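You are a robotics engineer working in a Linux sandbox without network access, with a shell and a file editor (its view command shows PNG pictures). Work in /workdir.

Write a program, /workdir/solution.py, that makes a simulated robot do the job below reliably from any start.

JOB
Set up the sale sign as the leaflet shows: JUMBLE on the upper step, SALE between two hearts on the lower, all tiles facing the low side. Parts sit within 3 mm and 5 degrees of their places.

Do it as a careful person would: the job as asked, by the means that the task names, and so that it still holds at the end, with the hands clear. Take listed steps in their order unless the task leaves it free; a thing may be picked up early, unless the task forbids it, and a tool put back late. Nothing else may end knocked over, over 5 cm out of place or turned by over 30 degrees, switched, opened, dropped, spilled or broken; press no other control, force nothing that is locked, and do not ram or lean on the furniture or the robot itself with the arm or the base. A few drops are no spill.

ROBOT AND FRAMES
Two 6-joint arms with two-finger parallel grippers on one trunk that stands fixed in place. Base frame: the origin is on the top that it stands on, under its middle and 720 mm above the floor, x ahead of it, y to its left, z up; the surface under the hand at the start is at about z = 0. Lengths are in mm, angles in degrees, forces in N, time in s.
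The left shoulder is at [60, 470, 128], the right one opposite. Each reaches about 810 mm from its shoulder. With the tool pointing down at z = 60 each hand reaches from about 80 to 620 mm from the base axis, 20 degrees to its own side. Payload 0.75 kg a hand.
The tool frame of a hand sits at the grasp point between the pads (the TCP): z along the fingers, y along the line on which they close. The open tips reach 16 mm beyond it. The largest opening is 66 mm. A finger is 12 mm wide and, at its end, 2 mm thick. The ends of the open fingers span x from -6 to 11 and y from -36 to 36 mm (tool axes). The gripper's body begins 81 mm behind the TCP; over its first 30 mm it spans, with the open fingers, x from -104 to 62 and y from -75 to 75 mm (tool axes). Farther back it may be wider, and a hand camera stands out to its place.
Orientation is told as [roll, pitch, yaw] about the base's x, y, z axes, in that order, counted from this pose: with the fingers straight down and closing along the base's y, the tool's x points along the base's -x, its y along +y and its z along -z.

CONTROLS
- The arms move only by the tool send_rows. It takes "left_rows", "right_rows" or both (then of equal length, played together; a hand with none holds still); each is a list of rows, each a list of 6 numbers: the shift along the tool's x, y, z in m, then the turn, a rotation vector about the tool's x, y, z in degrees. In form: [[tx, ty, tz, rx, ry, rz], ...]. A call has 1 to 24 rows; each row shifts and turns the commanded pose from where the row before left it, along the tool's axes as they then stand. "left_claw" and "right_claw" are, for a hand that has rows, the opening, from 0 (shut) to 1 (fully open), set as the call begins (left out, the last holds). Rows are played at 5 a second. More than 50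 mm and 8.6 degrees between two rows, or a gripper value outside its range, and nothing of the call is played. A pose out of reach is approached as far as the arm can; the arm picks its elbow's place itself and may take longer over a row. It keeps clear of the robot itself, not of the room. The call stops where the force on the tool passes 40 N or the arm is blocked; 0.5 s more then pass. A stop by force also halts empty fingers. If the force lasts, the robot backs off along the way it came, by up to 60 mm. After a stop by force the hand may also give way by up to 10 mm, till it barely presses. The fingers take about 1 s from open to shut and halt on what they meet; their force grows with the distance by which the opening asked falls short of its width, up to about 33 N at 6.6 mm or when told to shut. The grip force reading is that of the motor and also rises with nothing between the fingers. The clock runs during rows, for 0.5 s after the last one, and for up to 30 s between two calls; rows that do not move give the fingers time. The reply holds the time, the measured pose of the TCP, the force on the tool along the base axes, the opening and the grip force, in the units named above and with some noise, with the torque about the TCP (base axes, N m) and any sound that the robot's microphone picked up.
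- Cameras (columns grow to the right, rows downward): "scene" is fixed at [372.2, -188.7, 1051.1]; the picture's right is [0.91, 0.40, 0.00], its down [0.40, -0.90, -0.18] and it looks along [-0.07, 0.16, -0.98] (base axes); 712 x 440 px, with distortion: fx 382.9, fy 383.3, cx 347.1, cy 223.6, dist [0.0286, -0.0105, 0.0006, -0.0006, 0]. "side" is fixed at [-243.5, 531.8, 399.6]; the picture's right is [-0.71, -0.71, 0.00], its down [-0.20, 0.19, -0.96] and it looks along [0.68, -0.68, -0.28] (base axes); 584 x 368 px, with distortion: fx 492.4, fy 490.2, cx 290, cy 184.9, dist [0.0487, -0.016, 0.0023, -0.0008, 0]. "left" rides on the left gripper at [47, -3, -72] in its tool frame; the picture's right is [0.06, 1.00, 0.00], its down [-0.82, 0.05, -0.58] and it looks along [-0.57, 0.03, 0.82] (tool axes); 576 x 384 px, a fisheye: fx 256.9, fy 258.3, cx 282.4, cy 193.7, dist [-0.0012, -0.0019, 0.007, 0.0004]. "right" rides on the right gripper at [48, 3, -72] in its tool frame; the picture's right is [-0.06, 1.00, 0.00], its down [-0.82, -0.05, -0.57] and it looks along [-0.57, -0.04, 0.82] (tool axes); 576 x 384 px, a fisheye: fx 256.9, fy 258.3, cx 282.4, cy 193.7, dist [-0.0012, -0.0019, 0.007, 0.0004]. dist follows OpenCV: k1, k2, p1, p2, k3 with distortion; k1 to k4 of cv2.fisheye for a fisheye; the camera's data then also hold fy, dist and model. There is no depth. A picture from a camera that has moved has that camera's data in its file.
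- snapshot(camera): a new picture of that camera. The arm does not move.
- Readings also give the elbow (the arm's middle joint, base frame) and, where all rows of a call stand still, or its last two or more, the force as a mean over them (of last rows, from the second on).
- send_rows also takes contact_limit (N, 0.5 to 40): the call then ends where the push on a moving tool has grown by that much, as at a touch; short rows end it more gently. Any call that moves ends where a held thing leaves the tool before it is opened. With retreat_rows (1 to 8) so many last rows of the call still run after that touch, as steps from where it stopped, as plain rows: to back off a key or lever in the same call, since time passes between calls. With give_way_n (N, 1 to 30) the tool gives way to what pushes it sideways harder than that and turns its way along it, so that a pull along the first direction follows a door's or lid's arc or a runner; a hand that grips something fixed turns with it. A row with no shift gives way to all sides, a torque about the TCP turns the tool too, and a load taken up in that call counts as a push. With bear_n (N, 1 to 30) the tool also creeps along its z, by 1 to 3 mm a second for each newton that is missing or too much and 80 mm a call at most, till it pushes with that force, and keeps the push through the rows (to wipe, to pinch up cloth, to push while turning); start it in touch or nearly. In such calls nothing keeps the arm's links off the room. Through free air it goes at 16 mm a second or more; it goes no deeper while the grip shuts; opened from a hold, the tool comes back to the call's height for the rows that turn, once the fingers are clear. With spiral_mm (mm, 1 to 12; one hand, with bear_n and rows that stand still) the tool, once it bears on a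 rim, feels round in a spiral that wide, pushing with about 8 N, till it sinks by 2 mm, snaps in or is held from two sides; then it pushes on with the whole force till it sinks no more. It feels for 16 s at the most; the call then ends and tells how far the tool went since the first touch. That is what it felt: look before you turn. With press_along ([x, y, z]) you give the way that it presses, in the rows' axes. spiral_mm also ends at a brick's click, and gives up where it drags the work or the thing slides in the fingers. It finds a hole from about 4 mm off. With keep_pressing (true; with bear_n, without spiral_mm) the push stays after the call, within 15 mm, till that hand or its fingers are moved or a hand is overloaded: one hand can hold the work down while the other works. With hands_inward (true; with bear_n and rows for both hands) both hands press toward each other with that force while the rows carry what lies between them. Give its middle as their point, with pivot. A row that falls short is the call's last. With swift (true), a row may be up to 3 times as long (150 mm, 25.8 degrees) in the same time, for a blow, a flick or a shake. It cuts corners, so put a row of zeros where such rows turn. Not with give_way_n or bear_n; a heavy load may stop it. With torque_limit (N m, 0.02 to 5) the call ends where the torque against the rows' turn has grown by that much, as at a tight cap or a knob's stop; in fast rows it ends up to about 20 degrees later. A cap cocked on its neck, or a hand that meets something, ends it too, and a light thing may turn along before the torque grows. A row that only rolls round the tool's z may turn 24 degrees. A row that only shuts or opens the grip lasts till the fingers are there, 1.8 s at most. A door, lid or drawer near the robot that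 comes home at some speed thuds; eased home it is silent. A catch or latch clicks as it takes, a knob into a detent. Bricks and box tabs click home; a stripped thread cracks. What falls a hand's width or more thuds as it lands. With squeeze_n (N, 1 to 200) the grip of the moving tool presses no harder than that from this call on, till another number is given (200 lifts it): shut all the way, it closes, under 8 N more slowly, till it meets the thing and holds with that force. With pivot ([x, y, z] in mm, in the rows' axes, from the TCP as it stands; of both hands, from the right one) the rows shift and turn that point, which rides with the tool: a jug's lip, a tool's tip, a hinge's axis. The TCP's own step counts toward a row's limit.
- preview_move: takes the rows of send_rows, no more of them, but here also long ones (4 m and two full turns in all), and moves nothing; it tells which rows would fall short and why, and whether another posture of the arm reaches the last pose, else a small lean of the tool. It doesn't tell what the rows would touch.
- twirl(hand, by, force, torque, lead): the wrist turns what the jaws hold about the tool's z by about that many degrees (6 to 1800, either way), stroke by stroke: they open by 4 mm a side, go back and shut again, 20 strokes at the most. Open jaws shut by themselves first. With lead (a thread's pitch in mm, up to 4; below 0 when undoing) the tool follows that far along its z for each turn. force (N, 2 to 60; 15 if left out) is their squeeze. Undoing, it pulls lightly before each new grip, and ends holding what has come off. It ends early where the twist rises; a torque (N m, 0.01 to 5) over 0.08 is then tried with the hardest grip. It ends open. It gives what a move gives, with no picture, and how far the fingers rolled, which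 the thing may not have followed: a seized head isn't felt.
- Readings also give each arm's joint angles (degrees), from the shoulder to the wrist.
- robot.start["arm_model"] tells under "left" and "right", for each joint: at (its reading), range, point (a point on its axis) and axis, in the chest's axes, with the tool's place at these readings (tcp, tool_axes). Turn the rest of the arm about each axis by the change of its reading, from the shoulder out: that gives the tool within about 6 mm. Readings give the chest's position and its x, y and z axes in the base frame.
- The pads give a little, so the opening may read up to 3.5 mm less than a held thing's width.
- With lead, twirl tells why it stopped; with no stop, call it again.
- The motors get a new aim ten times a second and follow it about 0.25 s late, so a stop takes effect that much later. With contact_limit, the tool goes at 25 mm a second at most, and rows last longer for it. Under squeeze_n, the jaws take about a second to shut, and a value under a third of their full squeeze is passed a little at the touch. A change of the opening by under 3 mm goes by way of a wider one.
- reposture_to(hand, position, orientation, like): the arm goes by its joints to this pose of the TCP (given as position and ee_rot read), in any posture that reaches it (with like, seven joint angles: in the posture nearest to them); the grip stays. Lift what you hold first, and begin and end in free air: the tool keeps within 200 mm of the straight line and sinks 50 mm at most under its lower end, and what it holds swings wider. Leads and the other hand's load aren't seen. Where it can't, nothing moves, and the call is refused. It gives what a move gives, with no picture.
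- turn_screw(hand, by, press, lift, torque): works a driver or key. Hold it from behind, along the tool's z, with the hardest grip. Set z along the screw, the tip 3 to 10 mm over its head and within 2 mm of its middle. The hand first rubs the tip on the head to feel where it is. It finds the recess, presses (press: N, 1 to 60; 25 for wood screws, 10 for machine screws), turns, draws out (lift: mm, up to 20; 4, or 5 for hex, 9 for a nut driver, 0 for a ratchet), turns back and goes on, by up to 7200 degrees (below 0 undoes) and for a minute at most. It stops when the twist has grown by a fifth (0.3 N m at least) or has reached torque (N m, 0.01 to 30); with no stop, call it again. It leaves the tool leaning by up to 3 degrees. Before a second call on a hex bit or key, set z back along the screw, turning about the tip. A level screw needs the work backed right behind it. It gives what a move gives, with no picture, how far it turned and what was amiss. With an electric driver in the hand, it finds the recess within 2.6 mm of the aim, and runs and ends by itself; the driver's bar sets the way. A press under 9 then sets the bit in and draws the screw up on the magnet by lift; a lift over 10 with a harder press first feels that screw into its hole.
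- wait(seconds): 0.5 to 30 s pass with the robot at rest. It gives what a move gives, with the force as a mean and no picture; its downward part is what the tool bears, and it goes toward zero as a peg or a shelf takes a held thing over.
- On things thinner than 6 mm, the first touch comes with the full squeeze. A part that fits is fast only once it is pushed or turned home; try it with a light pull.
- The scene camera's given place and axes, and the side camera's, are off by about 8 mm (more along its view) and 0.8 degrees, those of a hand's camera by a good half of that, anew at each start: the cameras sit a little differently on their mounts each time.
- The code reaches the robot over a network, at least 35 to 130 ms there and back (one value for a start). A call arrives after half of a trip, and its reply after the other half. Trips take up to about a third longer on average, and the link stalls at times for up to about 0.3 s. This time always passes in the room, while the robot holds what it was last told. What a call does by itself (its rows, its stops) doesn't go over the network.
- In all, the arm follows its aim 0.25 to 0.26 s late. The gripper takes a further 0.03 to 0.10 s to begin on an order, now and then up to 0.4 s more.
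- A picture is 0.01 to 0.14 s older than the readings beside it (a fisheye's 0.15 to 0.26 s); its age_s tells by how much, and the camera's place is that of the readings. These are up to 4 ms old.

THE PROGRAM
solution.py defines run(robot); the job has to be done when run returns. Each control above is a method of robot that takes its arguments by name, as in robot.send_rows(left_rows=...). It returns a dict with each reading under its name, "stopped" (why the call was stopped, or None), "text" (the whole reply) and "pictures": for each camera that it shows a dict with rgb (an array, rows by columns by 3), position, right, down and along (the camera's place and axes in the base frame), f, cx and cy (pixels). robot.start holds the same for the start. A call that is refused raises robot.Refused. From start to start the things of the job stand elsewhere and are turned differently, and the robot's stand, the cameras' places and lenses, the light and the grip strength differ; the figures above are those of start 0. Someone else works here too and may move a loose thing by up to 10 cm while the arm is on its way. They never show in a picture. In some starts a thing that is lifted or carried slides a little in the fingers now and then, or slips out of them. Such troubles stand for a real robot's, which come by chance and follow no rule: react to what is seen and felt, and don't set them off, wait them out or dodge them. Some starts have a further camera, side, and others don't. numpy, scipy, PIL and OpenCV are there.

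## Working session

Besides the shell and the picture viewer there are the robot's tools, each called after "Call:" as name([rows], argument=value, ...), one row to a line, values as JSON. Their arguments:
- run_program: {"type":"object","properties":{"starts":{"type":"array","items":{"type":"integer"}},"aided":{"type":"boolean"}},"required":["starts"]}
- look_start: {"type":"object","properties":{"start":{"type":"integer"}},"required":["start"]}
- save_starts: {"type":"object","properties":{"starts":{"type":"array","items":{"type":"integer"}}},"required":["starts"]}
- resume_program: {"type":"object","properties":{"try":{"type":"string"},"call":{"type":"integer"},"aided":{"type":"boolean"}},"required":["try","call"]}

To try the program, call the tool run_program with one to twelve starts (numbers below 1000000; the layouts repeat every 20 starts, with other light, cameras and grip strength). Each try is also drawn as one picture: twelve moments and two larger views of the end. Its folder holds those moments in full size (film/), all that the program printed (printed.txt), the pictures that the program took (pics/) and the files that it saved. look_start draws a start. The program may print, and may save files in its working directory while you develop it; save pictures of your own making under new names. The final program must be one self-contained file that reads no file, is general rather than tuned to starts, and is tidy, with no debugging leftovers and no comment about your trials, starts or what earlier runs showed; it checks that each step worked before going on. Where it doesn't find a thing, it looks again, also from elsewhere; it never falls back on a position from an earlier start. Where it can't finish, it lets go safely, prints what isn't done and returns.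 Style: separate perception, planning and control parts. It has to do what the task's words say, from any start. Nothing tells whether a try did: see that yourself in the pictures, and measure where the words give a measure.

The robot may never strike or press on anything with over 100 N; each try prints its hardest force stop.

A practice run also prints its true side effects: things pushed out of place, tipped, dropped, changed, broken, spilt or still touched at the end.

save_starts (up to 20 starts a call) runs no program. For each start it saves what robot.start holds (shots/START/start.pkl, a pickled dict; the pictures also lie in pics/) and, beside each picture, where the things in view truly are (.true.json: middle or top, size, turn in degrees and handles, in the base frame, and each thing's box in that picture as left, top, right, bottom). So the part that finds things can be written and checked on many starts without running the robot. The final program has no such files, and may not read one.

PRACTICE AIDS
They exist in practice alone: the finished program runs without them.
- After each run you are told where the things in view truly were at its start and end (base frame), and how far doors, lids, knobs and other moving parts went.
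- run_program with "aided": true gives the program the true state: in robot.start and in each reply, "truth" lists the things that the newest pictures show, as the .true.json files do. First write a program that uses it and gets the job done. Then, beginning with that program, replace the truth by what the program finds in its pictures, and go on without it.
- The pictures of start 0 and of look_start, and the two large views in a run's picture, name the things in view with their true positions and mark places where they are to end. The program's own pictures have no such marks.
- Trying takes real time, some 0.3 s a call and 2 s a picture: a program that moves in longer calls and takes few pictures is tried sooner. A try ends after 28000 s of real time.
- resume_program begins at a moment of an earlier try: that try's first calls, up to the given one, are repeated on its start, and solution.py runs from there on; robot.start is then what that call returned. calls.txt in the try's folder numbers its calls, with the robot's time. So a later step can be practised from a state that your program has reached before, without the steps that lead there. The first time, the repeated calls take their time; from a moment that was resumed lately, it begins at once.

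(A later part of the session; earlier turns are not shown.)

```bash
cd /workdir && cat src/37_tiles.py src/38_fallen.py
```

```text
# ======================================================================================
# Perception: the tiles
# ======================================================================================

# How a tile can rest: on its foot, on its narrow side, on its back.
ALL_RESTS = UPRIGHT, ON_SIDE, FLAT = np.eye(3), turn(0, 90), turn(1, 90)
LYING = (ON_SIDE, ON_SIDE.T, FLAT, FLAT.T)

# Colours as a share of the board's: the range on faces that look up, then on those that look sideways.
PAINTS = {
    "red": (((0.95, 0.33, 0.36), (1.05, 0.75, 0.85)), ((0.55, 0.14, 0.13), (0.55, 0.27, 0.27))),
    "orange": (((1.1, 0.6, 0.3), (1.15, 0.85, 0.7)), ((0.8, 0.41, 0.17), (0.8, 0.46, 0.25))),
    "yellow": (((1.12, 0.97, 0.35), (1.15, 1.05, 0.72)), ((0.75, 0.58, 0.18), (0.75, 0.63, 0.3))),
    "green": (((0.35, 0.75, 0.55), (0.7, 0.9, 0.85)), ((0.16, 0.35, 0.19), (0.26, 0.38, 0.28))),
    "blue": (((0.25, 0.48, 0.96), (0.7, 0.8, 1.1)), ((0.16, 0.3, 0.63), (0.36, 0.42, 0.6))),
    "purple": (((0.57, 0.43, 1.03), (0.85, 0.8, 1.12)), ((0.36, 0.24, 0.55), (0.42, 0.33, 0.5))),
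    "teal": (((0.2, 0.8, 0.93), (0.6, 0.87, 1.0)), ((0.13, 0.42, 0.44), (0.29, 0.42, 0.4))),
    "pink": (((1.16, 0.78, 1.0), (1.16, 0.92, 1.1)), ((0.66, 0.36, 0.4), (0.66, 0.42, 0.5))),
    "white": (((1.05, 1.05, 1.05), (1.35, 1.42, 1.6)), ((0.6, 0.58, 0.57), (0.95, 0.97, 1.03))),
    "grey": (((0.65, 0.7, 0.81), (0.8, 0.85, 0.97)), ((0.42, 0.42, 0.45), (0.56, 0.59, 0.66))),
    "brown": (((0.55, 0.38, 0.3), (0.85, 0.8, 0.88)), ((0.33, 0.21, 0.15), (0.4, 0.3, 0.26))),
    "board": (((0.65, 0.62, 0.58), (1.08, 1.08, 1.08)), ((0.55, 0.52, 0.47), (1.05, 1.05, 1.05))),
    "wood": (((0.75, 0.55, 0.35), (1.1, 0.92, 0.7)), ((0.4, 0.27, 0.15), (0.85, 0.68, 0.45))),
}
BACKGROUNDS = ("board", "wood")


@dataclass
class Sighting:
    """A tile as one picture shows it; its pose may be off by half a turn about any of its axes."""
    pose: np.ndarray
    quality: float
    precision: float
    colour_costs: dict
    face: float     # > 0: the face is on the pose's -x side; < 0: on its +x side
    top: float      # > 0: the glyph's head points along the pose's z

    @property
    def colour(self):
        return min(self.colour_costs, key=self.colour_costs.get)


def rest_height(rotation):
    return float(np.abs(rotation[2, :3]) @ TILE_HALF)


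def laid_level(pose):
    """The pose that a tile takes on the board when it is let go near this one."""
    axis = np.abs(pose[2, :3]).argmax()
    upward = pose[:3, axis] * np.sign(pose[2, axis])
    return frame((*pose[:2, 3], BOARD_TOP + TILE_HALF[axis]), righting(upward) @ pose[:3, :3])


def is_askew(pose):
    """Whether a tile at that pose does anything but rest level on the board."""
    return not is_near(pose, laid_level(pose), 4, 7)


def resting(pose):
    """The way in which a tile at that pose rests."""
    return (FLAT, ON_SIDE, UPRIGHT)[np.abs(pose[2, :3]).argmax()]


def tile_edges():
    """The edges of a tile, and for each point the outward normals of the two faces that meet there."""
    lines, faces = [], []
    for axis, one, other in itertools.product(range(3), (-1, 1), (-1, 1)):
        normals = np.eye(3)[[(axis + 1) % 3, (axis + 2) % 3]] * [[one], [other]]
        middle, run = normals.sum(0) * TILE_HALF, np.eye(3)[axis] * TILE_HALF
        count = int(4 + TILE_HALF[axis] / 3)
        lines.append((middle - run, middle + run, -normals.sum(0), False, count))
        faces += [normals] * count
    return Edges.along(lines), np.array(faces)


TILE_EDGES, TILE_EDGE_FACES = tile_edges()
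ROUNDING = 1.1      # radius of a tile's edges


def rounded_edges(pose):
    """Where the edges of a tile at that pose (camera axes) seem to be, and how squarely their faces show."""
    sight = inverse(pose)[:3, 3] - TILE_EDGES.points
    facing = (TILE_EDGE_FACES * unit(sight)[:, None]).sum(-1)
    outward = -TILE_EDGES.inward
    grazed = unit(np.cross(sight, TILE_EDGES.tangents))
    grazed *= np.sign((grazed * outward).sum(1, keepdims=True))
    bulge = np.where(facing.min(1, keepdims=True) > 0, unit(outward), grazed)
    return replace(TILE_EDGES, points=TILE_EDGES.points + ROUNDING * (bulge - outward)), facing


def tile_outline(picture, pose):
    """The outline of a tile at that pose (camera axes), and the creases between faces that both show well."""
    edges, facing = rounded_edges(pose)
    pixels_per_mm = picture.focal[0] / np.linalg.norm(pose[:3, 3])
    breadth = facing * 2 * (np.abs(TILE_EDGE_FACES[:, ::-1]) @ TILE_HALF) * pixels_per_mm
    return edges.only((facing.prod(1) < 0) | (breadth.min(1) > 3))


def tile_edges_in_view(picture, pose, boxes):
    edges = tile_outline(picture, pose)
    return edges.only(picture.shows(place(picture.pose @ pose, edges.points), boxes, 1.0))


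def fit_tile(picture, pose, spread, boxes, slack=2.5):
    """Fits a tile near that pose (world); spread is its uncertainty along and about the world's axes."""
    back = inverse(picture.pose)
    reach = float(np.clip(slack * picture.focal[0] / distance(pose, picture.pose), 2.5, 14))
    prior = np.diag(np.square(spread)) if np.ndim(spread) == 1 else spread
    fit = fit_edges(picture, back @ pose, lambda guess: tile_edges_in_view(picture, guess, boxes),
                    back @ frame(pose[:3, 3]), prior, (reach, max(reach / 2, 2.5), 2, 2))
    return replace(fit, pose=picture.pose @ fit.pose)


def face_points(axis, side, along_one, along_other):
    """A grid on a tile's face; the two ranges are shares of the half sizes along the following axes."""
    grid = np.stack(np.meshgrid(side, np.linspace(*along_one), np.linspace(*along_other)), -1).reshape(-1, 3)
    return np.roll(grid, axis, axis=1) * TILE_HALF


def tint(rgb):
    red, green, blue = np.moveaxis(np.asarray(rgb) + 0.04, -1, 0)
    most = np.maximum(red, np.maximum(green, blue))
    return np.stack([(red - green) / most, ((red + green) / 2 - blue) / most, 0.3 * np.log(most)], -1)


def paint_cost(tints, name, looks_up):
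    """How ill the tint(s) suit a paint."""
    start, end = tint(PAINTS[name][0 if looks_up else 1])
    along = np.clip((tints - start) @ (end - start) / ((end - start) @ (end - start)), 0, 1)
    gap = (tints - start - along[..., None] * (end - start)) * [1, 1, 1 if looks_up else 0.5]
    return np.log1p((gap * gap).sum(-1) / 0.06 ** 2)


def colour_costs(picture, pose, white, boxes):
    """How ill each paint suits the faces in view."""
    eye = place(inverse(pose), picture.eye[None])[0]
    costs, total = dict.fromkeys(PAINTS, 0.0), 1e-6
    for axis in range(3):
        facing = (abs(eye[axis]) - TILE_HALF[axis]) / np.linalg.norm(eye)
        points = face_points(axis, np.sign(eye[axis]), (-0.7, 0.7, 6), (-0.7, 0.7, 8))
        if axis == 0:
            points = np.vstack([face_points(0, np.sign(eye[0]), (-0.82, 0.82, 2), (-0.7, 0.7, 8)),
                                face_points(0, np.sign(eye[0]), (-0.7, 0.7, 10), (-0.65, 0.65, 2))])
        points = place(pose, points)
        points = points[picture.shows(points, boxes, 1.0)]
        if facing < 0.12 or len(points) < 12:
            continue
        seen = tint(np.median(sample(picture.rgb, picture.pixels(points)), 0) / white)
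        for name in PAINTS:
            costs[name] += min(facing, 0.5) * paint_cost(seen, name, abs(pose[2, axis]) > 0.7)
        total += min(facing, 0.5)
    return {name: cost / total for name, cost in costs.items()} if total > 0.1 else None


def read_glyph(picture, pose, boxes):
    """Evidence for which broad side is the face and, if the face is in view, for which end is the top."""
    eye = place(inverse(pose), picture.eye[None])[0]
    side, reach = np.sign(eye[0]), np.linalg.norm(eye)
    breadth = (abs(eye[0]) - TILE_HALF[0]) / reach * picture.focal[0] / reach * 50
    if breadth < 9:
        return 0.0, 0.0

    def ink(low, high):
        points = place(pose, face_points(0, side, (-0.62, 0.62, 14), (low, high, 10)))
        seen = picture.shows(points, boxes, 1.5)
        if seen.mean() < 0.7:
            return np.nan
        rgb = sample(picture.rgb, picture.pixels(points[seen]))
        plane = np.c_[points[seen] - points.mean(0), np.ones(seen.sum())]
        unevenness = rgb - plane @ np.linalg.lstsq(plane, rgb, rcond=1e-6)[0]
        return np.sqrt((unevenness ** 2).sum(1).mean() + 0.1) / (np.linalg.norm(rgb.mean(0)) + 25)

    middle = ink(-0.35, 0.35)
    if np.isnan(middle):
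        return 0.0, 0.0
    head, foot = np.nan_to_num([ink(0.42, 0.8), ink(-0.8, -0.42)], nan=0.35 * middle)    # the foot is blank
    weight = min(breadth / 20, 2.0)
    written = float(np.clip(np.log(middle / 0.075) / 0.6, -1, 1))
    top = float(np.clip(np.log(head / foot), -1, 1)) if written > 0.5 else 0.0
    return -side * written * weight, top * weight


def board_white(picture, board, boxes):
    """The board's colour in this picture."""
    grid = np.stack(np.meshgrid(np.linspace(-1, 1, 30), np.linspace(-1, 1, 60), 1), -1).reshape(-1, 3)
    points = place(board, grid * [*(BOARD_HALF - 10), BOARD_TOP])
    points = points[picture.shows(points, boxes, 4) & (np.linalg.norm(points - picture.eye, axis=1) < 450)]
    return np.median(sample(picture.rgb, picture.pixels(points)), 0) if len(points) > 30 else np.full(3, 190.0)


def tile_proposals(picture, centre, radius, rest, allowed, scale=1.5):
    """Poses at which the outline of a resting tile's upper face shows, the clearest first."""
    half = np.abs(rest) @ TILE_HALF
    size = int((radius + 40) / scale)
    steps = np.arange(-size, size + 1) * scale
    cells = np.stack(np.meshgrid(steps + centre[0], steps + centre[1], BOARD_TOP + 2 * half[2]), -1)[:, :, 0]
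    pixels = picture.pixels(cells.reshape(-1, 3)).reshape(len(steps), len(steps), 2)
    view = blurred(sample(blurred(picture.rgb, 0.6), pixels), 0.7)
    clear = cv2.erode(sample(picture.clear, pixels), np.ones((3, 3)))
    across, along = int(round(half[0] / scale)), int(round(half[1] / scale))
    best, best_yaw = np.zeros(clear.shape, np.float32), np.zeros(clear.shape)
    for yaw in np.arange(0, 180, 7.5):
        warp = cv2.getRotationMatrix2D((size, size), yaw, 1)
        turned, usable = (cv2.warpAffine(image, warp, clear.shape) for image in (view, clear))
        response = 0
        for axis, offset, kernel in ((1, across, (1, 2 * along - 3)), (0, along, (2 * across - 3, 1))):
            rise = cv2.blur(cv2.Sobel(turned, -1, axis, 1 - axis, ksize=1) * usable[..., None], kernel)
            rise = cv2.sqrt(cv2.transform(rise * rise, np.ones((1, 3), np.float32)))
            rise = rise / (rise + 14)
            response = response + (np.roll(rise, offset, axis) + np.roll(rise, -offset, axis)) / 4
        response = cv2.warpAffine(response, warp, clear.shape, flags=cv2.WARP_INVERSE_MAP | cv2.INTER_LINEAR)
        best_yaw[response > best] = yaw
        best = np.maximum(best, response)
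    peaks = (best >= cv2.dilate(best, np.ones((7, 7)))) & (best > 0.25) & (clear > 0.5)
    peaks &= np.linalg.norm(cells[..., :2] - centre[:2], axis=-1) < radius
    order = np.argsort(-best[peaks])
    middles, yaws = cells[peaks][order], best_yaw[peaks][order]
    return [frame(middle - [0, 0, half[2]], turn(2, yaw) @ rest)
            for middle, yaw, good in zip(middles, yaws, allowed(middles)) if good]


def sight_tile(picture, pose, white, boxes, colour=None):
    """Fits a tile near the pose and reads its colour and glyph; None if there is no tile.

    A tile whose colour is known may look duller than a new one has to, as in the hand's shadow.
    """
    fit = fit_tile(picture, pose, (3, 3, 2, 3, 3, 3) if is_askew(pose) else (8, 8, 2, 0.4, 0.4, 12), boxes)
    whole = len(tile_edges_in_view(picture, inverse(picture.pose) @ fit.pose, ()).points)
    if fit.tried < 30 or fit.tried < 0.6 * whole or fit.share < 0.55:
        return None
    costs = colour_costs(picture, fit.pose, white, boxes)
    if costs is None:
        return None
    paints = {name: cost for name, cost in costs.items() if name not in BACKGROUNDS}
    misfit, background = min(paints.values()), min(costs[name] for name in BACKGROUNDS)
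    if colour:
        if paints[colour] > min(misfit, background) + (1.5 if fit.share > 0.7 else 0.6):
            return None
    elif misfit > 2.8 or misfit > background + (-0.8 if misfit > 1.8 else 0.6 if fit.share > 0.8 else 0.1):
        return None
    daylight = np.clip((distance(fit.pose, picture.pose) - 130) / 80, 0.1, 1)
    paints = {name: cost * daylight for name, cost in paints.items()}
    precision = 1 / np.trace(fit.covariance[:2, :2])
    quality = fit.share * min(1.0, fit.tried / 50)
    return Sighting(fit.pose, quality, precision, paints, *read_glyph(picture, fit.pose, boxes))


def find_tiles(picture, centre, radius, board, fixed, rests):
    """The tiles that rest within the radius of a point; `fixed` are the boxes of the stand and its tiles."""
    white = board_white(picture, board, fixed)

    def allowed(points):
        on_board = (np.abs(place(inverse(board), points)[:, :2]) < BOARD_HALF + 5).all(1)
        free = np.all([box.clearance(points * [1, 1, 0] + [0, 0, 20]) > 6 for box in fixed], 0)
        return on_board & free & picture.shows(points, fixed)

    def behind(pose, others):
        return any(Box(other.pose, TILE_HALF).hides(picture.eye, raised(pose, rest_height(pose) - 3)[None, :3, 3], 1)[0]
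                   or distance(pose, other.pose) < 17 for other in others)

    candidates = []
    for rest in rests:
        sure = []
        for pose in tile_proposals(picture, centre, radius, rest, allowed)[:int(12 + radius / 5)]:
            if not behind(pose, sure):
                sighting = sight_tile(picture, pose, white, [*fixed, *(Box(other.pose, TILE_HALF) for other in sure)])
                if sighting:
                    candidates.append(sighting)
                    if sighting.quality > 0.85:
                        sure.append(sighting)
    found = []
    for sighting in sorted(candidates, key=lambda candidate: -candidate.quality):
        if not behind(sighting.pose, found):
            found.append(sighting)
    for sighting in found:
        others = [Box(other.pose, TILE_HALF) for other in found if other is not sighting]
        sighting.face, sighting.top = read_glyph(picture, sighting.pose, [*fixed, *others])
    return found
# ======================================================================================
# Perception: a fallen tile, which may lie anyhow
# ======================================================================================

def tile_skin():
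    """Patches of a tile's surface: their middles, and their outward normals scaled by their areas."""
    middles, areas = [], []
    for axis, side in itertools.product(range(3), (-1, 1)):
        counts = [int(2 + TILE_HALF[(axis + step) % 3] / 6) for step in (1, 2)]
        points = face_points(axis, side, *((1 / count - 1, 1 - 1 / count, count) for count in counts))
        middles.append(points)
        areas += [side * np.eye(3)[axis] * 4 * TILE_HALF.prod() / TILE_HALF[axis] / len(points)] * len(points)
    return np.vstack(middles), np.array(areas)


SKIN_POINTS, SKIN_AREAS = tile_skin()


def paint_map(picture, colour, white, twins):
    """+1 on patches of that paint, glyphs included, and -1 elsewhere; 0 on known tiles that have it too."""
    tints = tint(blurred(picture.rgb, 0.7) / white)
    costs = {name: np.minimum(paint_cost(tints, name, True), paint_cost(tints, name, False)) for name in PAINTS}
    own = costs.pop(colour)
    patches = ((own < np.min(list(costs.values()), 0) + 0.1) & (own < 3)).astype(np.uint8)
    patches = cv2.morphologyEx(patches, cv2.MORPH_OPEN, np.ones((2, 2), np.uint8))
    patches = cv2.morphologyEx(patches, cv2.MORPH_CLOSE, np.ones((5, 5), np.uint8))
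    cv2.drawContours(patches, cv2.findContours(patches, cv2.RETR_EXTERNAL, cv2.CHAIN_APPROX_SIMPLE)[0], -1, 1, -1)
    paint = (2.0 * patches - 1).astype(np.float32)
    for twin in twins:
        cv2.fillConvexPoly(paint, cv2.convexHull(picture.pixels(place(twin, TILE_POINTS * 1.15)).astype(np.int32)), 0)
    return paint * picture.clear


def painted_spot(pictures, paints, centre, radius, board, boxes):
    """The point within the radius that looks most like the middle of a tile in all paint maps; or None."""
    steps = np.arange(-radius, radius + 1, 7.0)
    points = np.stack(np.meshgrid(steps + centre[0], steps + centre[1], np.arange(9, 170, 8.0)), -1).reshape(-1, 3)
    ahead = place(inverse(board), points)[:, 0] - BOARD_HALF[0]
    support = np.min([points[:, 2] - BOARD_TOP, *(box.clearance(points) for box in boxes)], 0)
    points = points[(ahead < 0) & (support < 36) & np.all([box.clearance(points) > 4 for box in boxes], 0)]
    scores = -0.001 * points[:, 2]
    for picture, paint in zip(pictures, paints):
        scores += sample(blurred(paint, 4), picture.pixels(points)) * picture.shows(points, boxes)
    return points[scores.argmax()] if scores.max() > 0.35 * len(pictures) else None


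def covering_poses(pictures, paints, spot, boxes):
    """Poses near the spot at which a tile would cover the painted patches well."""
    def score(vectors):
        poses = twist(vectors)
        points, areas = place(poses, SKIN_POINTS), SKIN_AREAS @ np.swapaxes(poses[:, :3, :3], 1, 2)
        flat = points.reshape(-1, 3)
        room = np.min([flat[:, 2], *(box.clearance(flat) for box in boxes)], 0).reshape(len(poses), -1).min(1)
        total = 60 * len(pictures) * np.minimum(room + 1, 0)
        for picture, paint in zip(pictures, paints):
            shown = np.maximum((areas * unit(picture.eye - points)).sum(-1), 0)
            shown *= ~hidden_by(boxes, picture.eye, flat).reshape(shown.shape)
            total += (shown * sample(paint, picture.pixels(points))).sum(1)
        return total

    random = np.random.default_rng(0)
    for _ in range(4):
        starts = np.c_[spot + random.normal(0, 5, (600, 3)), Rotation.random(600, random).as_rotvec(degrees=True)]
        yield twist(search(score, starts, np.diag([4, 4, 4, 14, 14, 14]), 7, 150)[0])


def fit_in_all(pictures, pose, boxes):
    """Fits a tile that may lie anyhow to several pictures: its pose, and its fit in each."""
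    for spread, slack in ((4, 4), (2, 2.5)):
        covariance = np.diag([1, 1, 1, 4, 4, 4]) * spread ** 2
        for picture in pictures:
            fit = fit_tile(picture, pose, covariance, boxes, slack)
            pose = fit.pose
            covariance = inverse(inverse(covariance) + inverse(fit.covariance)) + 0.3 * np.eye(6)
    return pose, [fit_tile(picture, pose, (0.5, 0.5, 0.5, 0.3, 0.3, 0.3), boxes) for picture in pictures]


def sight_fallen(pictures, whites, colour, guesses, boxes):
    """A tile of that colour near one of the guessed poses, as all the pictures show it; or None."""
    best = (12, None)
    for guess in guesses:
        pose, fits = fit_in_all(pictures, guess, boxes)
        pose = pose if is_askew(pose) else laid_level(pose)
        costs = [colour_costs(picture, pose, white, boxes) for picture, white in zip(pictures, whites)]
        costs = {name: np.mean([each[name] for each in costs if each] or [0]) for name in PAINTS}
        merit = sum(fit.matched - 0.5 * fit.tried for fit in fits)
        if merit > best[0] and costs[colour] < min(costs.values()) + 0.5:
            face, top = np.sum([read_glyph(picture, pose, boxes) for picture in pictures], 0)
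            paints = {name: 10.0 * (name != colour) for name in PAINTS if name not in BACKGROUNDS}
            best = (merit, Sighting(pose, 1.0, 1.0, paints, face, top))
    return best[1]
```

```bash
cd /workdir && cat src/39_scene.py
```

```text
# ======================================================================================
# Perception: what is where
# ======================================================================================

# The half turns that leave a tile's shape as it is, and how they change the signs of face and top.
HALF_TURNS = [(np.eye(4), 1, 1), (frame(rotation=turn(2, 180)), -1, 1),
              (frame(rotation=turn(0, 180)), 1, -1), (frame(rotation=turn(1, 180)), -1, -1)]
SURE = 0.7      # enough evidence for a tile's face or top


@dataclass(eq=False)
class Tile:
    """All that is known of one tile. `face` and `top` tell how sure the pose's x and z senses are."""
    pose: np.ndarray
    precision: float = 0.0
    colour_costs: dict = field(default_factory=dict)
    face: float = 0.0
    top: float = 0.0
    trust: float = 0.0
    looks: int = 0      # pictures taken just to read its face, since it was last set down
    fallen: bool = False
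    pocket: Pocket = None

    @property
    def colour(self):
        return min(self.colour_costs, key=self.colour_costs.get)

    @property
    def box(self):
        return Box(self.pose, TILE_HALF)

    @property
    def upright(self):
        return self.pose[2, 2] > 0.9

    @property
    def unread(self):
        """Whether another look is worth while, to tell face from back or top from foot."""
        return self.looks < 3 and (self.face < SURE or (self.top < SURE and self.pose[2, 0] < 0.5))

    def nearest_half_turn(self, sighting):
        return min(HALF_TURNS, key=lambda entry: angle_between(self.pose, sighting.pose @ entry[0]))

    def take_in(self, sighting):
        half_turn, face_sign, top_sign = self.nearest_half_turn(sighting)
        change = untwist(inverse(self.pose) @ sighting.pose @ half_turn)
        earlier = 0.25 * self.precision
        self.pose = self.pose @ twist(change * sighting.precision / (sighting.precision + earlier))
        self.precision = sighting.precision + earlier
        self.trust = min(self.trust + sighting.quality - 0.6, 1.0)
        for name, cost in sighting.colour_costs.items():
            self.colour_costs[name] = self.colour_costs.get(name, 0) + cost * sighting.quality
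        self.face += face_sign * sighting.face
        self.top += top_sign * sighting.top
        self.face_forward()

    def face_forward(self):
        """Turns the pose by a half turn, if need be, so that it agrees with the evidence."""
        for half_turn, face_sign, top_sign in HALF_TURNS:
            if self.face * face_sign >= 0 and self.top * top_sign >= 0:
                self.pose, self.face, self.top = self.pose @ half_turn, abs(self.face), abs(self.top)
                break

    def matches(self, sighting):
        return is_near(self.pose, sighting.pose @ self.nearest_half_turn(sighting)[0], 12, 15)


@dataclass(frozen=True, eq=False)
class Home:
    """Where a spare tile stood at first."""
    colour: str
    pose: np.ndarray

    def __str__(self):
        return f"the {self.colour} spare tile in its place"


def levelled(pose, eye):
    """The stand's pose, turned about the eye till it is level, and set on the table."""
    pose = frame(eye, righting(pose[:3, 2])) @ frame(-eye) @ pose
    return frame((*pose[:2, 3], 0), turn(2, heading(pose[:, 0])))


class Scene:
    """The stand, the board and the tiles, in the frame that both arms are calibrated to."""

    def __init__(self):
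        self.stand = None
        self.board = None
        self.tiles = []
        self.homes = []
        self.gone = []      # tiles that are no longer where they were, and have not shown up elsewhere

    def tile_in(self, pocket):
        return next((tile for tile in self.tiles if tile.pocket == pocket), None)

    def loose_tiles(self):
        return [tile for tile in self.tiles if tile.pocket is None]

    def fixed_boxes(self):
        return [*stand_boxes(self.stand), *(tile.box for tile in self.tiles if tile.pocket)]

    def tile_boxes(self, without=None):
        return [tile.box for tile in self.tiles if tile is not without]

    def candidates(self, colour):
        """The loose tiles of that colour: the surest first, then the fallen, then the nearest to the stand."""
        return sorted((tile for tile in self.loose_tiles() if tile.colour == colour),
                      key=lambda tile: (-min(tile.trust, 0.45), not tile.fallen, distance(tile.pose, self.stand)))

    def lacking(self):
        """The colours of which fewer tiles are known than there should be."""
        known = [tile.colour for tile in self.tiles if tile.trust > 0.12]
        needed = [target.colour for target in (*POCKETS, *self.homes)]
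        return [colour for colour in dict.fromkeys(needed) if known.count(colour) < needed.count(colour)]

    def is_done(self, target):
        """Whether a pocket is filled, or a spare tile has either not fallen or is back at its home."""
        if isinstance(target, Pocket):
            return self.tile_in(target) is not None
        return all(not tile.fallen or is_near(tile.pose, target.pose, 25, 20)
                   for tile in self.candidates(target.colour)[:1])

    def undone(self):
        return [target for target in (*POCKETS, *self.homes) if not self.is_done(target)]

    def take_stock(self):
        """Closes the first survey, in which all tiles stand on their feet."""
        for tile in self.tiles:
            tile.top = 2.0 if tile.upright else -2.0
            tile.face_forward()
        spares = [self.candidates(colour) for colour in PAINTS if colour not in COLOUR_OF.values()]
        self.homes = [Home(tiles[0].colour, tiles[0].pose) for tiles in spares if tiles and tiles[0].trust > 0.3]
        self.gone.clear()

    def last_seen(self, colour):
        return next((tile.pose[:3, 3] for tile in reversed(self.gone) if tile.colour == colour), None)

    def add(self, sighting):
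        standing = resting(sighting.pose) is UPRIGHT and not is_askew(sighting.pose)
        tile = Tile(sighting.pose, top=0.6 * sighting.pose[2, 2] * standing, fallen=not standing)
        tile.take_in(sighting)
        self.tiles.append(tile)
        self.gone = [other for other in self.gone if other.colour != tile.colour]
        return tile

    def doubt(self, tile, amount):
        tile.trust -= amount
        if tile.trust < 0 and tile in self.tiles:
            self.tiles.remove(tile)
            if tile.colour in self.lacking():
                self.gone.append(tile)

    def filled_pockets(self):
        return [pocket for pocket in POCKETS if self.tile_in(pocket)]

    def fit_stand(self, picture, prior, held=(), without=None):
        boxes = [*held, *(tile.box for tile in self.loose_tiles() if tile is not without)]
        return see_stand(picture, self.stand, prior, self.filled_pockets(), boxes)

    def discover_stand(self, picture, prior):
        """Seeks the stand all over the picture; True if it was found."""
        for rough in rough_stands(picture):
            unsure = prior + slide_covariance(picture.pose, rough, 12, 2)
            fit = max((see_stand(picture, rough @ frame(rotation=turn(2, yaw)), unsure, self.filled_pockets(), ())
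                       for yaw in (0, 180)), key=lambda fit: fit.matched)
            if is_stand(fit, 0.68):
                self.move_stand(levelled(picture.pose @ fit.pose, picture.eye))
                return True
        return False

    def note_stand(self, picture, fit):
        """Follows a small slide of the stand, as far as the fit can tell it."""
        seen = inverse(picture.pose) @ self.stand
        slides = untwist(seen @ twist(0.01 * np.eye(6)[[0, 1, 5]]) @ inverse(seen)) * 100
        weight = inverse(fit.covariance + np.diag(Calibration.MODEL_NOISE ** 2))
        x, y, angle = np.linalg.solve(slides @ weight @ slides.T + np.diag([2.0, 2.0, 40.0]),
                                      slides @ weight @ untwist(fit.pose @ inverse(seen)))
        self.move_stand(self.stand @ frame((x, y, 0), turn(2, angle)))

    def move_stand(self, stand):
        self.stand = stand
        for tile in self.tiles:
            if tile.pocket:
                tile.pose = stand @ tile.pocket.seat

    def note_tiles(self, picture, centre, radius, rests=(UPRIGHT,), held=None):
        """Brings the tiles within the radius up to date; returns those that were seen."""
        in_hand = [Box(held.pose, TILE_HALF + 2)] if held else []
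        near = [tile for tile in self.loose_tiles()
                if tile is not held and np.linalg.norm(tile.pose[:2, 3] - centre[:2]) < radius]
        otherwise = [tile for tile in near
                     if is_askew(tile.pose) or not any(resting(tile.pose) is rest for rest in rests)]
        seen = []
        for tile in otherwise:
            self.look_for(tile, picture, seen, in_hand)
        boxes = [*self.fixed_boxes(), *in_hand, *(tile.box for tile in otherwise if tile in self.tiles)]
        for sighting in find_tiles(picture, centre, radius, self.board, boxes, rests):
            tile = next((tile for tile in self.loose_tiles() if tile not in seen and tile.matches(sighting)), None)
            if tile:
                tile.take_in(sighting)
                seen.append(tile)
            elif sighting.quality > 0.7:
                seen.append(self.add(sighting))
        for tile in near:
            if tile not in seen and tile not in otherwise:
                self.look_for(tile, picture, seen, in_hand)
        return seen

    def paint_maps(self, pictures, colour):
        twins = [tile.pose for tile in self.tiles if tile.colour == colour and tile.trust > 0.12]
        return [paint_map(picture, colour, self.white_in(picture), twins) for picture in pictures]

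    def white_in(self, picture):
        return board_white(picture, self.board, self.fixed_boxes())

    def stray_paint(self, picture, colour, centre, radius):
        """Where the picture shows a patch of that paint that no known tile accounts for; or None."""
        paints = self.paint_maps([picture], colour)
        return painted_spot([picture], paints, centre, radius, self.board, self.fixed_boxes())

    def note_stray(self, pictures, colour, spot):
        """Makes out, from several pictures, a tile of that colour near the spot, however it lies."""
        paints = self.paint_maps(pictures, colour)
        board = board_box(self.board)
        boxes = [board, *stand_boxes(self.stand, -1),
                 *(tile.box for tile in self.tiles if tile.pocket or (tile.trust > 0.5 and tile.colour == colour))]
        spot = painted_spot(pictures, paints, spot, 70, self.board, boxes)
        if spot is not None:
            boxes = [box for box in boxes if box.clearance(spot[None]) < 110]
            level = find_tiles(pictures[-1], spot, 40, self.board, self.fixed_boxes(), ALL_RESTS)
            guesses = [*covering_poses(pictures, paints, spot, boxes), *(sighting.pose for sighting in level)]
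            sighting = sight_fallen(pictures, [self.white_in(picture) for picture in pictures], colour, guesses,
                                    [box for box in boxes if box is not board])
            if sighting:
                self.add(sighting)

    def look_for(self, tile, picture, seen, in_hand):
        """A tile that should show but wasn't among those seen: fits it where it was, else doubts it."""
        boxes = [*self.fixed_boxes(), *in_hand, *(other.box for other in seen)]
        points = place(tile.pose, TILE_POINTS)
        crowded_out = any(other.box.clearance(points).min() < -3 and other.trust > tile.trust - 0.7 for other in seen)
        upper_face = points[points[:, 2] > points[:, 2].max() - 3]
        if not crowded_out:
            if not picture.shows(upper_face, boxes, 2).all() or distance(tile.pose, picture.pose) > 340:
                return
            white = self.white_in(picture)
            shifts = [(0, 0, -3), (0, 0, 3), *itertools.product((-8, -4, 0, 4, 8), (-6, 0, 6), [0])]
            sightings = [sight_tile(picture, tile.pose @ frame(shift), white, boxes, tile.colour) for shift in shifts]
            sightings = [each for each in sightings if each and each.quality > 0.62 and tile.matches(each)]
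            if sightings:
                tile.take_in(max(sightings, key=lambda sighting: sighting.quality))
                seen.append(tile)
                return
        self.doubt(tile, 2 if crowded_out else 0.35)

    def see_seated(self, tile, picture):
        """The tile in its pocket as the picture shows it, in the frame of its seat; None if it doesn't show."""
        seat = (self.stand if picture.stand is None else picture.stand) @ tile.pocket.seat
        boxes = [*self.tile_boxes(tile), *stand_boxes(self.stand, -1.5)]
        fit = fit_tile(picture, seat, (1.5, 1.5, 3, 3, 3, 2), boxes)
        if fit.share < 0.7:
            fits = [fit_tile(picture, raised(seat, height), (2, 2, 3, 6, 6, 3), boxes) for height in (5, 10, 14)]
            fit = max([fit, *fits], key=lambda other: other.share + 0.1 * (other is fit))
        costs = colour_costs(picture, fit.pose, self.white_in(picture), boxes)
        if fit.tried < 25 or fit.share < 0.6 or costs is None or costs[tile.colour] > min(costs.values()) + 2:
            return None
        return Sighting(inverse(seat) @ fit.pose, fit.share, 0.0, costs, *read_glyph(picture, fit.pose, boxes))

    def unseat(self, tile, sighting):
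        """Notes a tile as loose again: as it was seen in the frame of its seat, else as gone."""
        tile.pocket = None
        if sighting is None:
            self.doubt(tile, 2)
        else:
            tile.pose, tile.precision = tile.pose @ sighting.pose, 0.0
            tile.face, tile.top = (evidence if evidence < -SURE else 2.0 for evidence in (sighting.face, sighting.top))
            tile.face_forward()


def sits_well(sighting):
    shift, lean = np.linalg.norm(untwist(sighting.pose).reshape(2, 3), axis=1)
    return shift < 3 and lean < 5 and min(sighting.face, sighting.top) > -SURE


def see_held_tile(picture, mount, tile_in_tool):
    """Fits the tile in the fingers, where it may have slid or turned; the fit's pose is in the camera's axes."""
    into_camera = inverse(mount)
    spread = np.diag([4, 0.6, 4, 0.6, 5, 0.6])

    def edges_at(pose):
        edges, facing = rounded_edges(pose)
        return edges.only(facing.max(1) > 0.06)

    def fit_from(x, z, angle):
        guess = into_camera @ twist([x, 0, z, 0, angle, 0]) @ tile_in_tool
        return fit_edges(picture, guess, edges_at, into_camera, spread ** 2, (10, 6, 4, 2.5, 2))

    fit = fit_from(0, 0, 0)
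    if fit.share < 0.8:
        others = [fit_from(*start) for start in itertools.product((-4, 0, 4), (0, 6, 12), (-16, -8, 0, 8, 16))]
        fit = max([fit, *others], key=lambda other: other.matched - 0.4 * other.tried + 3 * (other is fit))
    return fit
```

```bash
cd /workdir && cat src/50_plan.py src/60_control.py
```

```text
# ======================================================================================
# Planning
# ======================================================================================

JOINT_LOWS = np.array([-160, -90, 36, -100, 12, -169])
JOINT_HIGHS = np.array([160, 66, 150, 100, 121, 169])
TRUNK = Box(frame((40, 0, 300)), np.array([55.0, 55.0, 300.0]))
TABLE = Box(frame((0, 0, -500)), np.array([2000.0, 2000.0, 500.0]))
HOVER = 42.0        # how far over a grasp or a set-down the hand pauses to look
SEAT_OPENING = 28.0     # to let go of a tile between the rows


def tool_pose(position, yaw, tilt=0.0):
    """Fingers down; a positive tilt lowers the camera's side of the hand."""
    return frame(position, turn(2, yaw) @ TOOL_DOWN @ turn(1, -np.asarray(tilt, float)))


@dataclass(frozen=True, eq=False)
class Grip:
    """How a tile is held: the tool's pose in the tile's frame, and the width between the fingers."""
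    pose: np.ndarray
    width: float
    play: float = 11.0      # between each open finger and the tile

    @property
    def opening(self):
        return min(self.width + 2 * self.play, FULL_OPENING)

    def for_tight_spots(self):
        """The grip with less play and, unless it is on the tile's thin rim, nearer to the fingertips."""
        return Grip(self.pose @ frame((0, 0, -8 * (1 - abs(self.pose[0, 2])))), self.width, 6.0)

    def slid_to(self, pose):
        """The grip after the fingers have shut from that pose in the tile's frame and squared the tile."""
        change = untwist(inverse(self.pose) @ pose)
        return replace(self, pose=self.pose @ twist(change * [1, 0, 1, 0, 1, 0]))

    @classmethod
    def of(cls, axis, sense, angle):
        """Closing along the tile's x (0) or y (1) axis, turned about it by the angle from over the top."""
        closing = sense * np.eye(3)[axis]
        approach = twist([0, 0, 0, *(closing * -angle)])[:3, :3] @ [0, 0, -1]
        rotation = np.array([np.cross(closing, approach), closing, approach]).T
        point = np.clip(-approach * [16, 16, 40], [-11, -9, -18], [11, 9, 18]) - 2 * rotation[:, 0]
        return cls(frame(point, rotation), 2 * TILE_HALF[axis])


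# For a pocket the camera is on the reader's right, where the pockets are still open.
SEATING_GRIPS = [Grip.of(0, -1, angle) for angle in (0, 5, 10, 15, 20, -5, -10, -15, -20)]
STANDING_GRIPS = [Grip.of(*way) for way in itertools.product((0, 1), (-1, 1), (-15, 0, 15))]
RIGHTING_GRIPS = [Grip.of(*way) for way in itertools.product((0, 1), (-1, 1), (-45, 45))]
ALL_GRIPS = [Grip.of(*way) for way in itertools.product((0, 1), (-1, 1), np.arange(-180, 180, 7.5))]
TIGHT_GRIPS = [grip.for_tight_spots() for grip in ALL_GRIPS]


# A tile goes into its pocket leaning, one corner first, and is righted while that corner is drawn into
# the pocket's corner. Each row: the tile's corner from the pocket's (x, y, z), the lean about y and about x.
ENTRY_LOOK = [(4, 3.5, 24, 17, 13)]
ENTRY_APPROACH = [(4, 3.5, 18, 16.2, 12.5), (4, 3.5, 12, 15.5, 12), (4, 3.5, 6, 14.8, 11.5)]
ENTRY_CATCH = [(4, 3.5, 2, 14.3, 11.2), (4, 3.5, -1.5, 14, 11), (3.5, 2.5, -3.5, 13.4, 10.6),
               (1.5, 0.5, -4.5, 12.4, 10), (-0.3, -1.2, -5.5, 11, 9), (-1.2, -2, -7, 9.5, 7.5)]
ENTRY_HOME = [(-1.2, -2, -9, 7.5, 5.8), (-0.9, -1.4, -11, 5.2, 4), (-0.3, -0.6, -13, 3, 2.2), (0.4, 0.3, -14.5, 1, 0.8),
              (0.75, 0.7, -15.5, 0, 0)]
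LEADING_CORNER = frame(-TILE_HALF)


def pocket_corner(stand, pocket):
    return stand @ frame(pocket.mouth - [TILE_HALF[0] + 0.75, POCKET_HALF_WIDTH, 0])


def corner_place(stand, pocket, tile_pose):
    """Where the tile's leading corner is, from the pocket's."""
    return (inverse(pocket_corner(stand, pocket)) @ tile_pose @ LEADING_CORNER)[:3, 3]


def entry_tools(stand, pocket, grip, rows, firmness=0.0):
    """The tool poses for rows of the entry; firmness draws the corner that many mm farther, and deeper."""
    rows = np.array(rows, float)
    corners = rows[:, :3] - firmness * (rows[:, :1] < 0) * [0.5, 1, 0.3]
    leaning = frame(corners, turn(1, -rows[:, 3]) @ turn(0, rows[:, 4]))
    return pocket_corner(stand, pocket) @ leaning @ inverse(LEADING_CORNER) @ grip.pose


@dataclass
class Move:
    """One pick and place: to a pose on the board or, without one, to the tile's pocket."""
    hand: str
    grip: Grip
    goal: np.ndarray


class Planner:
    def __init__(self, scene, calibrations):
        self.scene, self.calibrations = scene, calibrations

    def obstacles(self, without=None):
        board = self.scene.board
        leaflet = board @ frame((BOARD_HALF[0] + 8, 0, 0), turn(1, 33)) @ frame((20, 0, 165))
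        return [*stand_boxes(self.scene.stand), *self.scene.tile_boxes(without), TRUNK,
                Box(leaflet, np.array([20.0, BOARD_HALF[1], 165.0]))]

    def joints(self, hand, tools):
        """Joint angles for the tool pose(s); NaN where the arm would be near a limit."""
        joints = self.calibrations[hand].joints(tools)
        within = ((joints > JOINT_LOWS) & (joints < JOINT_HIGHS)).all(-1, keepdims=True)
        return np.where(within, joints, np.nan)

    def strain(self, hand, tools):
        """How awkward the pose(s) are for the arm; infinite when out of reach."""
        joints = self.joints(hand, tools)
        lean = np.degrees(np.arccos(np.clip(-tools[..., 2, 2], -1, 1)))
        cost = (np.maximum(58 - joints[..., 2], 0) / 12) ** 2 + (lean / 20) ** 2 + (joints[..., 5] / 200) ** 4
        return np.where(np.isnan(cost) | (lean > 61), np.inf, cost)

    @staticmethod
    def clearance(tools, points, boxes, enough=25.0):
        """The least distance between the boxes and the points, carried to the tool pose(s)."""
        points = place(tools, points).reshape(-1, 3)
        least = enough
        for box in boxes:
            reach = np.abs(box.pose[:3, :3]) @ box.half + enough
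            near = points[(np.abs(points - box.pose[:3, 3]) < reach).all(1)]
            if len(near):
                least = min(least, box.clearance(near).min())
        return least

    def room_to_grip(self, tool, opening, boxes, rise=HOVER):
        """The open hand's clearance on its way down to a pose."""
        tools = np.array([raised(tool, height) for height in np.linspace(0, rise, 4)])
        return self.clearance(tools, hand_points(opening), [*boxes, TABLE, board_box(self.scene.board)])

    def grip_cost(self, hand, tile_pose, grip, boxes, rise=HOVER, opening=None):
        tool = tile_pose @ grip.pose
        cost = self.strain(hand, np.array([tool, raised(tool, rise)])).max()
        if np.isfinite(cost):
            room = self.room_to_grip(tool, opening or grip.opening, boxes, rise)
            cost += np.inf if room < 2 else (max(12 - room, 0) / 4) ** 2
        return cost

    def room_to_enter(self, hand, pocket, grip, boxes):
        """The hand's clearance while it brings a tile into the pocket; negative if it can't get there."""
        tools = entry_tools(self.scene.stand, pocket, grip, [ENTRY_LOOK[0], ENTRY_CATCH[2], ENTRY_HOME[-1]])
        if np.isnan(self.calibrations[hand].joints(tools)).any():
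            return -np.inf
        return self.clearance(tools, hand_points(grip.width), boxes)

    def seating_cost(self, hand, pocket, grip, boxes):
        """The right hand is preferred: the entry leans toward its shoulder."""
        stand = self.scene.stand
        cost = self.grip_cost(hand, stand @ pocket.seat, grip, boxes, opening=SEAT_OPENING)
        leaning = entry_tools(stand, pocket, grip, [ENTRY_LOOK[0], ENTRY_CATCH[2]])
        if np.isinf(cost + self.strain(hand, leaning).max()) or self.room_to_enter(hand, pocket, grip, boxes) < 4:
            return np.inf
        return cost + (6 if hand == "left" else 0)

    def placing_costs(self, tile, target):
        """The cost of each way (hand, grip) by which the tile can be put into its pocket or at its home."""
        boxes = self.obstacles(tile)
        if isinstance(target, Pocket):
            costs = {(hand, grip): self.seating_cost(hand, target, grip, boxes)
                     for hand in self.calibrations for grip in SEATING_GRIPS}
        else:
            costs = {(hand, grip): self.grip_cost(hand, target.pose, grip, boxes)
                     for hand in self.calibrations for grip in STANDING_GRIPS}
        return {way: cost for way, cost in costs.items() if np.isfinite(cost)}

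    def best_way(self, tile_pose, placing_costs, boxes):
        """The cheapest of those ways by which a tile can also be taken from that pose: cost, hand, grip."""
        best = (np.inf, None, None)
        for (hand, grip), cost in sorted(placing_costs.items(), key=lambda item: item[1]):
            if cost < best[0]:
                cost += self.grip_cost(hand, tile_pose, grip, boxes)
                best = min(best, (cost, hand, grip), key=lambda way: way[0])
        return best

    def free_spots(self, boxes):
        """Points on the board with room round them."""
        grid = np.stack(np.meshgrid(np.arange(-140, 141, 20), np.arange(-330, 331, 30), BOARD_TOP + 20), -1)
        spots = place(self.scene.board, grid.reshape(-1, 3))
        boxes = [*boxes, *(tile.box for tile in self.scene.gone if tile.pose[2, 3] < 50)]
        return spots[np.all([box.clearance(spots) > 46 for box in boxes], 0), :2]

    def is_free(self, goal, grip, tile):
        """Whether the tile, and the hand that lets go of it, have room at the goal."""
        boxes = self.obstacles(tile)
        room_for_hand = self.room_to_grip(goal @ grip.pose, grip.opening, boxes)
        return self.clearance(goal, TILE_POINTS, boxes) > 8 and room_for_hand > -2

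    def next_move(self, tile, target):
        """The next pick and place that brings the tile toward its pocket or home; None if there is none."""
        boxes = self.obstacles(tile)
        placing_costs = self.placing_costs(tile, target)
        if not placing_costs:
            return None
        cost, hand, grip = self.best_way(tile.pose, placing_costs, boxes)
        if cost < 12 and (hand == "right" or not any(way[0] == "right" for way in placing_costs)):
            return Move(hand, grip, None if isinstance(target, Pocket) else target.pose)
        righting_costs = dict.fromkeys(itertools.product(self.calibrations, RIGHTING_GRIPS), 0.0)
        for grips in (ALL_GRIPS, TIGHT_GRIPS):
            picks = [(self.grip_cost(hand, tile.pose, grip, boxes) + grip.width / 16, hand, grip)
                     for hand in self.calibrations for grip in grips]
            picks = [pick for pick in picks if np.isfinite(pick[0])]
            move = (self.move_aside(tile, picks, (UPRIGHT,), placing_costs)
                    or self.move_aside(tile, picks, (UPRIGHT,)) or self.move_aside(tile, picks, LYING, righting_costs))
            if move:
                return move
        return None

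    def move_aside(self, tile, picks, rests, onward_costs=None):
        """The cheapest move by one of the picks (cost, hand, grip) that lays the tile on a free spot.

        With onward costs, it has to be a spot from which the tile can be taken by one of those ways.
        """
        boxes = self.obstacles(tile)
        yaws = np.arange(-180, 180, 30) + heading(self.scene.stand[:, 0])
        goals = np.array([frame((*spot, BOARD_TOP + rest_height(rest)), turn(2, yaw) @ rest)
                          for spot in self.free_spots(boxes) for yaw in yaws for rest in rests])
        if not picks or not len(goals):
            return None
        carrying = np.linalg.norm(goals[:, :2, 3] - tile.pose[:2, 3], axis=1) / 300
        onward = np.min([cost + self.strain(hand, raised(goals @ grip.pose, HOVER))
                         for (hand, grip), cost in onward_costs.items()], 0) if onward_costs else 0
        estimates = np.array([cost + carrying + onward + self.strain(hand, raised(goals @ grip.pose, HOVER))
                              for cost, hand, grip in picks])
        best = (np.inf, None)
        for index in np.argsort(estimates, axis=None)[:400]:
            if estimates.flat[index] >= best[0]:
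                break
            (cost, hand, grip), goal = picks[index // len(goals)], goals[index % len(goals)]
            cost += self.grip_cost(hand, goal, grip, boxes) + carrying[index % len(goals)]
            if cost < best[0] and onward_costs:
                cost += self.best_way(goal, onward_costs, boxes)[0]
            if cost < best[0]:
                best = (cost, Move(hand, grip, goal))
        return best[1]

    def line(self, hand, start, end, step=12.0):
        """Joint angles along the straight way between two tool poses; None if the arm can't follow it."""
        change = untwist(inverse(start) @ end)
        count = int(max(np.linalg.norm(change[:3]) / step, np.linalg.norm(change[3:]) / 4)) + 1
        path = self.calibrations[hand].joints(start @ twist(np.linspace(0, 1, count + 1)[1:, None] * change))
        return None if np.isnan(path).any() else path

    def lifted(self, hand, tool, height):
        """Joint angles with the tool at that height at least, drawn toward the shoulder as far as need be."""
        inward = unit((self.calibrations[hand].foot[:3, 3] - tool[:3, 3]) * [1, 1, 0])
        shifts = np.arange(0, 121, 10)[:, None] * inward + [0, 0, max(height - tool[2, 3], 0)]
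        joints = self.calibrations[hand].joints(frame(shifts) @ tool)
        good = joints[:, 2] > JOINT_LOWS[2] - 4
        return joints[good.argmax()] if good.any() else None

    def within_reach(self, hand, tool):
        joints = self.lifted(hand, tool, 0)
        return tool if joints is None else self.calibrations[hand].tool(joints)

    def route(self, hand, start, goal, points, boxes):
        """Joint paths (up, across, down) from joint angles to a tool pose: the lowest that keeps clear."""
        calibration = self.calibrations[hand]
        end, begin = calibration.joints(goal), calibration.tool(start)
        if np.isnan(end).any():
            return None
        tile_tops = Box(raised(TABLE.pose, BOARD_TOP + 2 * TILE_HALF[2]), TABLE.half)
        best = (-np.inf, None)
        for height in (0, 125, 150, 175, 200, 225, 260):
            up, down = self.lifted(hand, begin, height), self.lifted(hand, goal, height)
            if up is None or down is None:
                break
            legs = [self.line(hand, begin, calibration.tool(up)), between(up, down),
                    self.line(hand, calibration.tool(down), goal)]
            if any(leg is None for leg in legs):
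                continue
            rooms = [self.clearance(calibration.tool(leg), points, [*boxes, floor])
                     for leg, floor in zip(legs, (TABLE, tile_tops, TABLE))]
            room = min(rooms[0] + 14, rooms[1], rooms[2] + 8)
            if room > best[0]:
                best = (room, [leg for leg, first in zip(legs, (start, up, down))
                               if np.abs(leg[-1] - first).max() > 0.05])
            if room >= 18:
                break
        return best[1] if best[0] > 4 else None

    def viewpoint(self, joints, point, bearings, slants, reach, without=None):
        """Hand and tool pose from which the camera sees the point; None if there is none.

        It looks along one of the bearings, by one of the slants from straight down, and from that far.
        Earlier bearings and slants are preferred.
        """
        boxes, options = self.obstacles(without), []
        for hand, bearing, slant, off_axis in itertools.product(joints, bearings, slants, (12, 22, 32, 42, 52)):
            eye = point - turn(2, bearing) @ turn(1, -slant) @ [0, 0, -reach]
            tool = tool_pose((0, 0, 0), bearing, slant - off_axis)
            tool[:3, 3] = eye - tool[:3, :3] @ self.calibrations[hand].mount[:3, 3]
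            cost = self.strain(hand, tool) + np.abs(self.joints(hand, tool) - joints[hand]).max() / 90
            if np.isfinite(cost):
                cost += (max(off_axis - 22, 0) / 25) ** 2 + 4 * hidden_by(boxes, eye, point[None], 8)[0]
                options.append((cost + 0.3 * list(bearings).index(bearing) + slants.index(slant), hand, tool))
        for _, hand, tool in sorted(options, key=lambda option: option[0]):
            if self.clearance(tool, hand_points(FULL_OPENING), self.obstacles()) > 18 and tool[2, 3] > 108:
                return hand, tool
        return None


def between(start, end, step=3.5):
    """Joint angles on the straight way in joint space, without the start."""
    count = int(np.abs((end - start) * [1, 1, 1, 0.5, 0.5, 0.25]).max() / step) + 1
    return start + np.linspace(0, 1, count + 1)[1:, None] * (end - start)
# ======================================================================================
# Control
# ======================================================================================

class Mishap(Exception):
    """A step did not go as planned."""


class GiveUp(Exception):
    """The job cannot go on."""


class Arm:
    """One arm, moved by joint angles. Its joints trail their aim by friction, which is made up for."""

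    STILL = [0.0] * 6

    def __init__(self, robot, hand):
        self.robot, self.hand = robot, hand
        self.kinematics = Kinematics(robot.start, hand)
        self.read(robot.start)
        self.aim = self.joints
        self.tile, self.grip = None, None
        # Reading less aim, of a joint that rises and of one that falls.
        self.lags = np.array([[-0.15, -0.45, -0.6, -0.15, -0.1, -0.3], [0.12, 1.4, 0.3, 0.15, 0.4, 0.25]])
        given_mount = inverse(tool_reading(robot.start, hand)) @ Picture(robot.start["pictures"][hand]).pose
        self.calibration = Calibration(self.kinematics, given_mount)

    def read(self, reply):
        self.joints = self.kinematics.joints(tool_reading(reply, self.hand))
        self.opening, self.time = reply[f"{self.hand}_width"], reply["t"]

    @property
    def tool(self):
        return self.calibration.tool(self.joints)

    @property
    def held_pose(self):
        return self.tool @ inverse(self.grip.pose)

    def rest(self):
        self.read(self.robot.wait(seconds=0.5))

    def spans(self, width):
        """Whether the shut fingers stand as far apart as on a thing of that width."""
        return abs(self.opening - (width - 1.5)) < 3.5

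    def picture(self, data=None):
        """A picture by the hand's camera, taken once the arm is at rest; or the given one."""
        if data is None:
            self.rest()
            data = self.robot.snapshot(camera=self.hand)["pictures"][self.hand]
        picture = Picture(data)
        picture.joints, picture.pose = self.joints, self.calibration.camera(self.joints)
        picture.mask_fingers(self.calibration.mount, self.opening)
        return picture

    def send(self, rows, opening=None, **options):
        """Plays the rows; returns why they were stopped, or None."""
        if opening is not None:
            options[f"{self.hand}_claw"] = float(np.clip(opening / FULL_OPENING, 0, 1))
        for first in range(0, len(rows), 24):
            try:
                reply = self.robot.send_rows(**{f"{self.hand}_rows": rows[first:first + 24]}, **options)
            except self.robot.Refused as refusal:
                raise GiveUp(f"the robot refused a move: {refusal}") from refusal
            self.read(reply)
            if reply["stopped"]:
                self.aim = self.joints
                return reply["stopped"]
        return None

    def rows_through(self, aims):
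        rows = []
        for start, end in zip([self.aim, *aims], aims):
            for count in itertools.count(1):
                poses = self.kinematics.tool(np.linspace(start, end, count + 1))
                steps = untwist(inverse(poses[:-1]) @ poses[1:])
                if np.linalg.norm(steps[:, :3], axis=1).max() < 45 and np.linalg.norm(steps[:, 3:], axis=1).max() < 8.4:
                    break
            rows += (steps * [0.001, 0.001, 0.001, 1, 1, 1]).tolist()
        return rows

    def follow(self, path, opening=None, touching=False):
        """Moves through the joint angles. A joint that has nowhere to go keeps its aim."""
        aims, aim, at, run = [], self.aim, self.joints, np.zeros(6)
        for joints in path:
            step = np.where(np.abs(joints - at) > 0.08, joints - at, 0)
            at, run = at + step, np.where(run * step < 0, step, run + step)
            aim = np.where(step != 0, joints - np.where(step > 0, *self.lags), aim)
            aims.append(aim)
        rows = self.rows_through(aims)
        self.aim = aim
        stopped = self.send(rows, opening)
        if stopped:
            raise Mishap(f"the {self.hand} arm was stopped: {stopped}")
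        if not touching:
            news = np.clip(self.joints - aim - self.lags, -1, 1)
            self.lags += 0.5 * news * np.array([run > 0.6, run < -0.6])

    def settle(self, tool, tolerance=2.0, tries=2):
        """Closes in on a nearby tool pose, moving only the joints that are well off."""
        goal = self.calibration.joints(tool)
        for _ in range(tries):
            if is_near(self.tool, tool, tolerance, tolerance):
                break
            off = np.abs(goal - self.joints) > np.array([0.15, 0.15, 0.2, 0.3, 0.3, 0.6])
            self.follow([np.where(off, goal, self.joints)])

    def set_opening(self, opening):
        self.send([self.STILL], opening)
```

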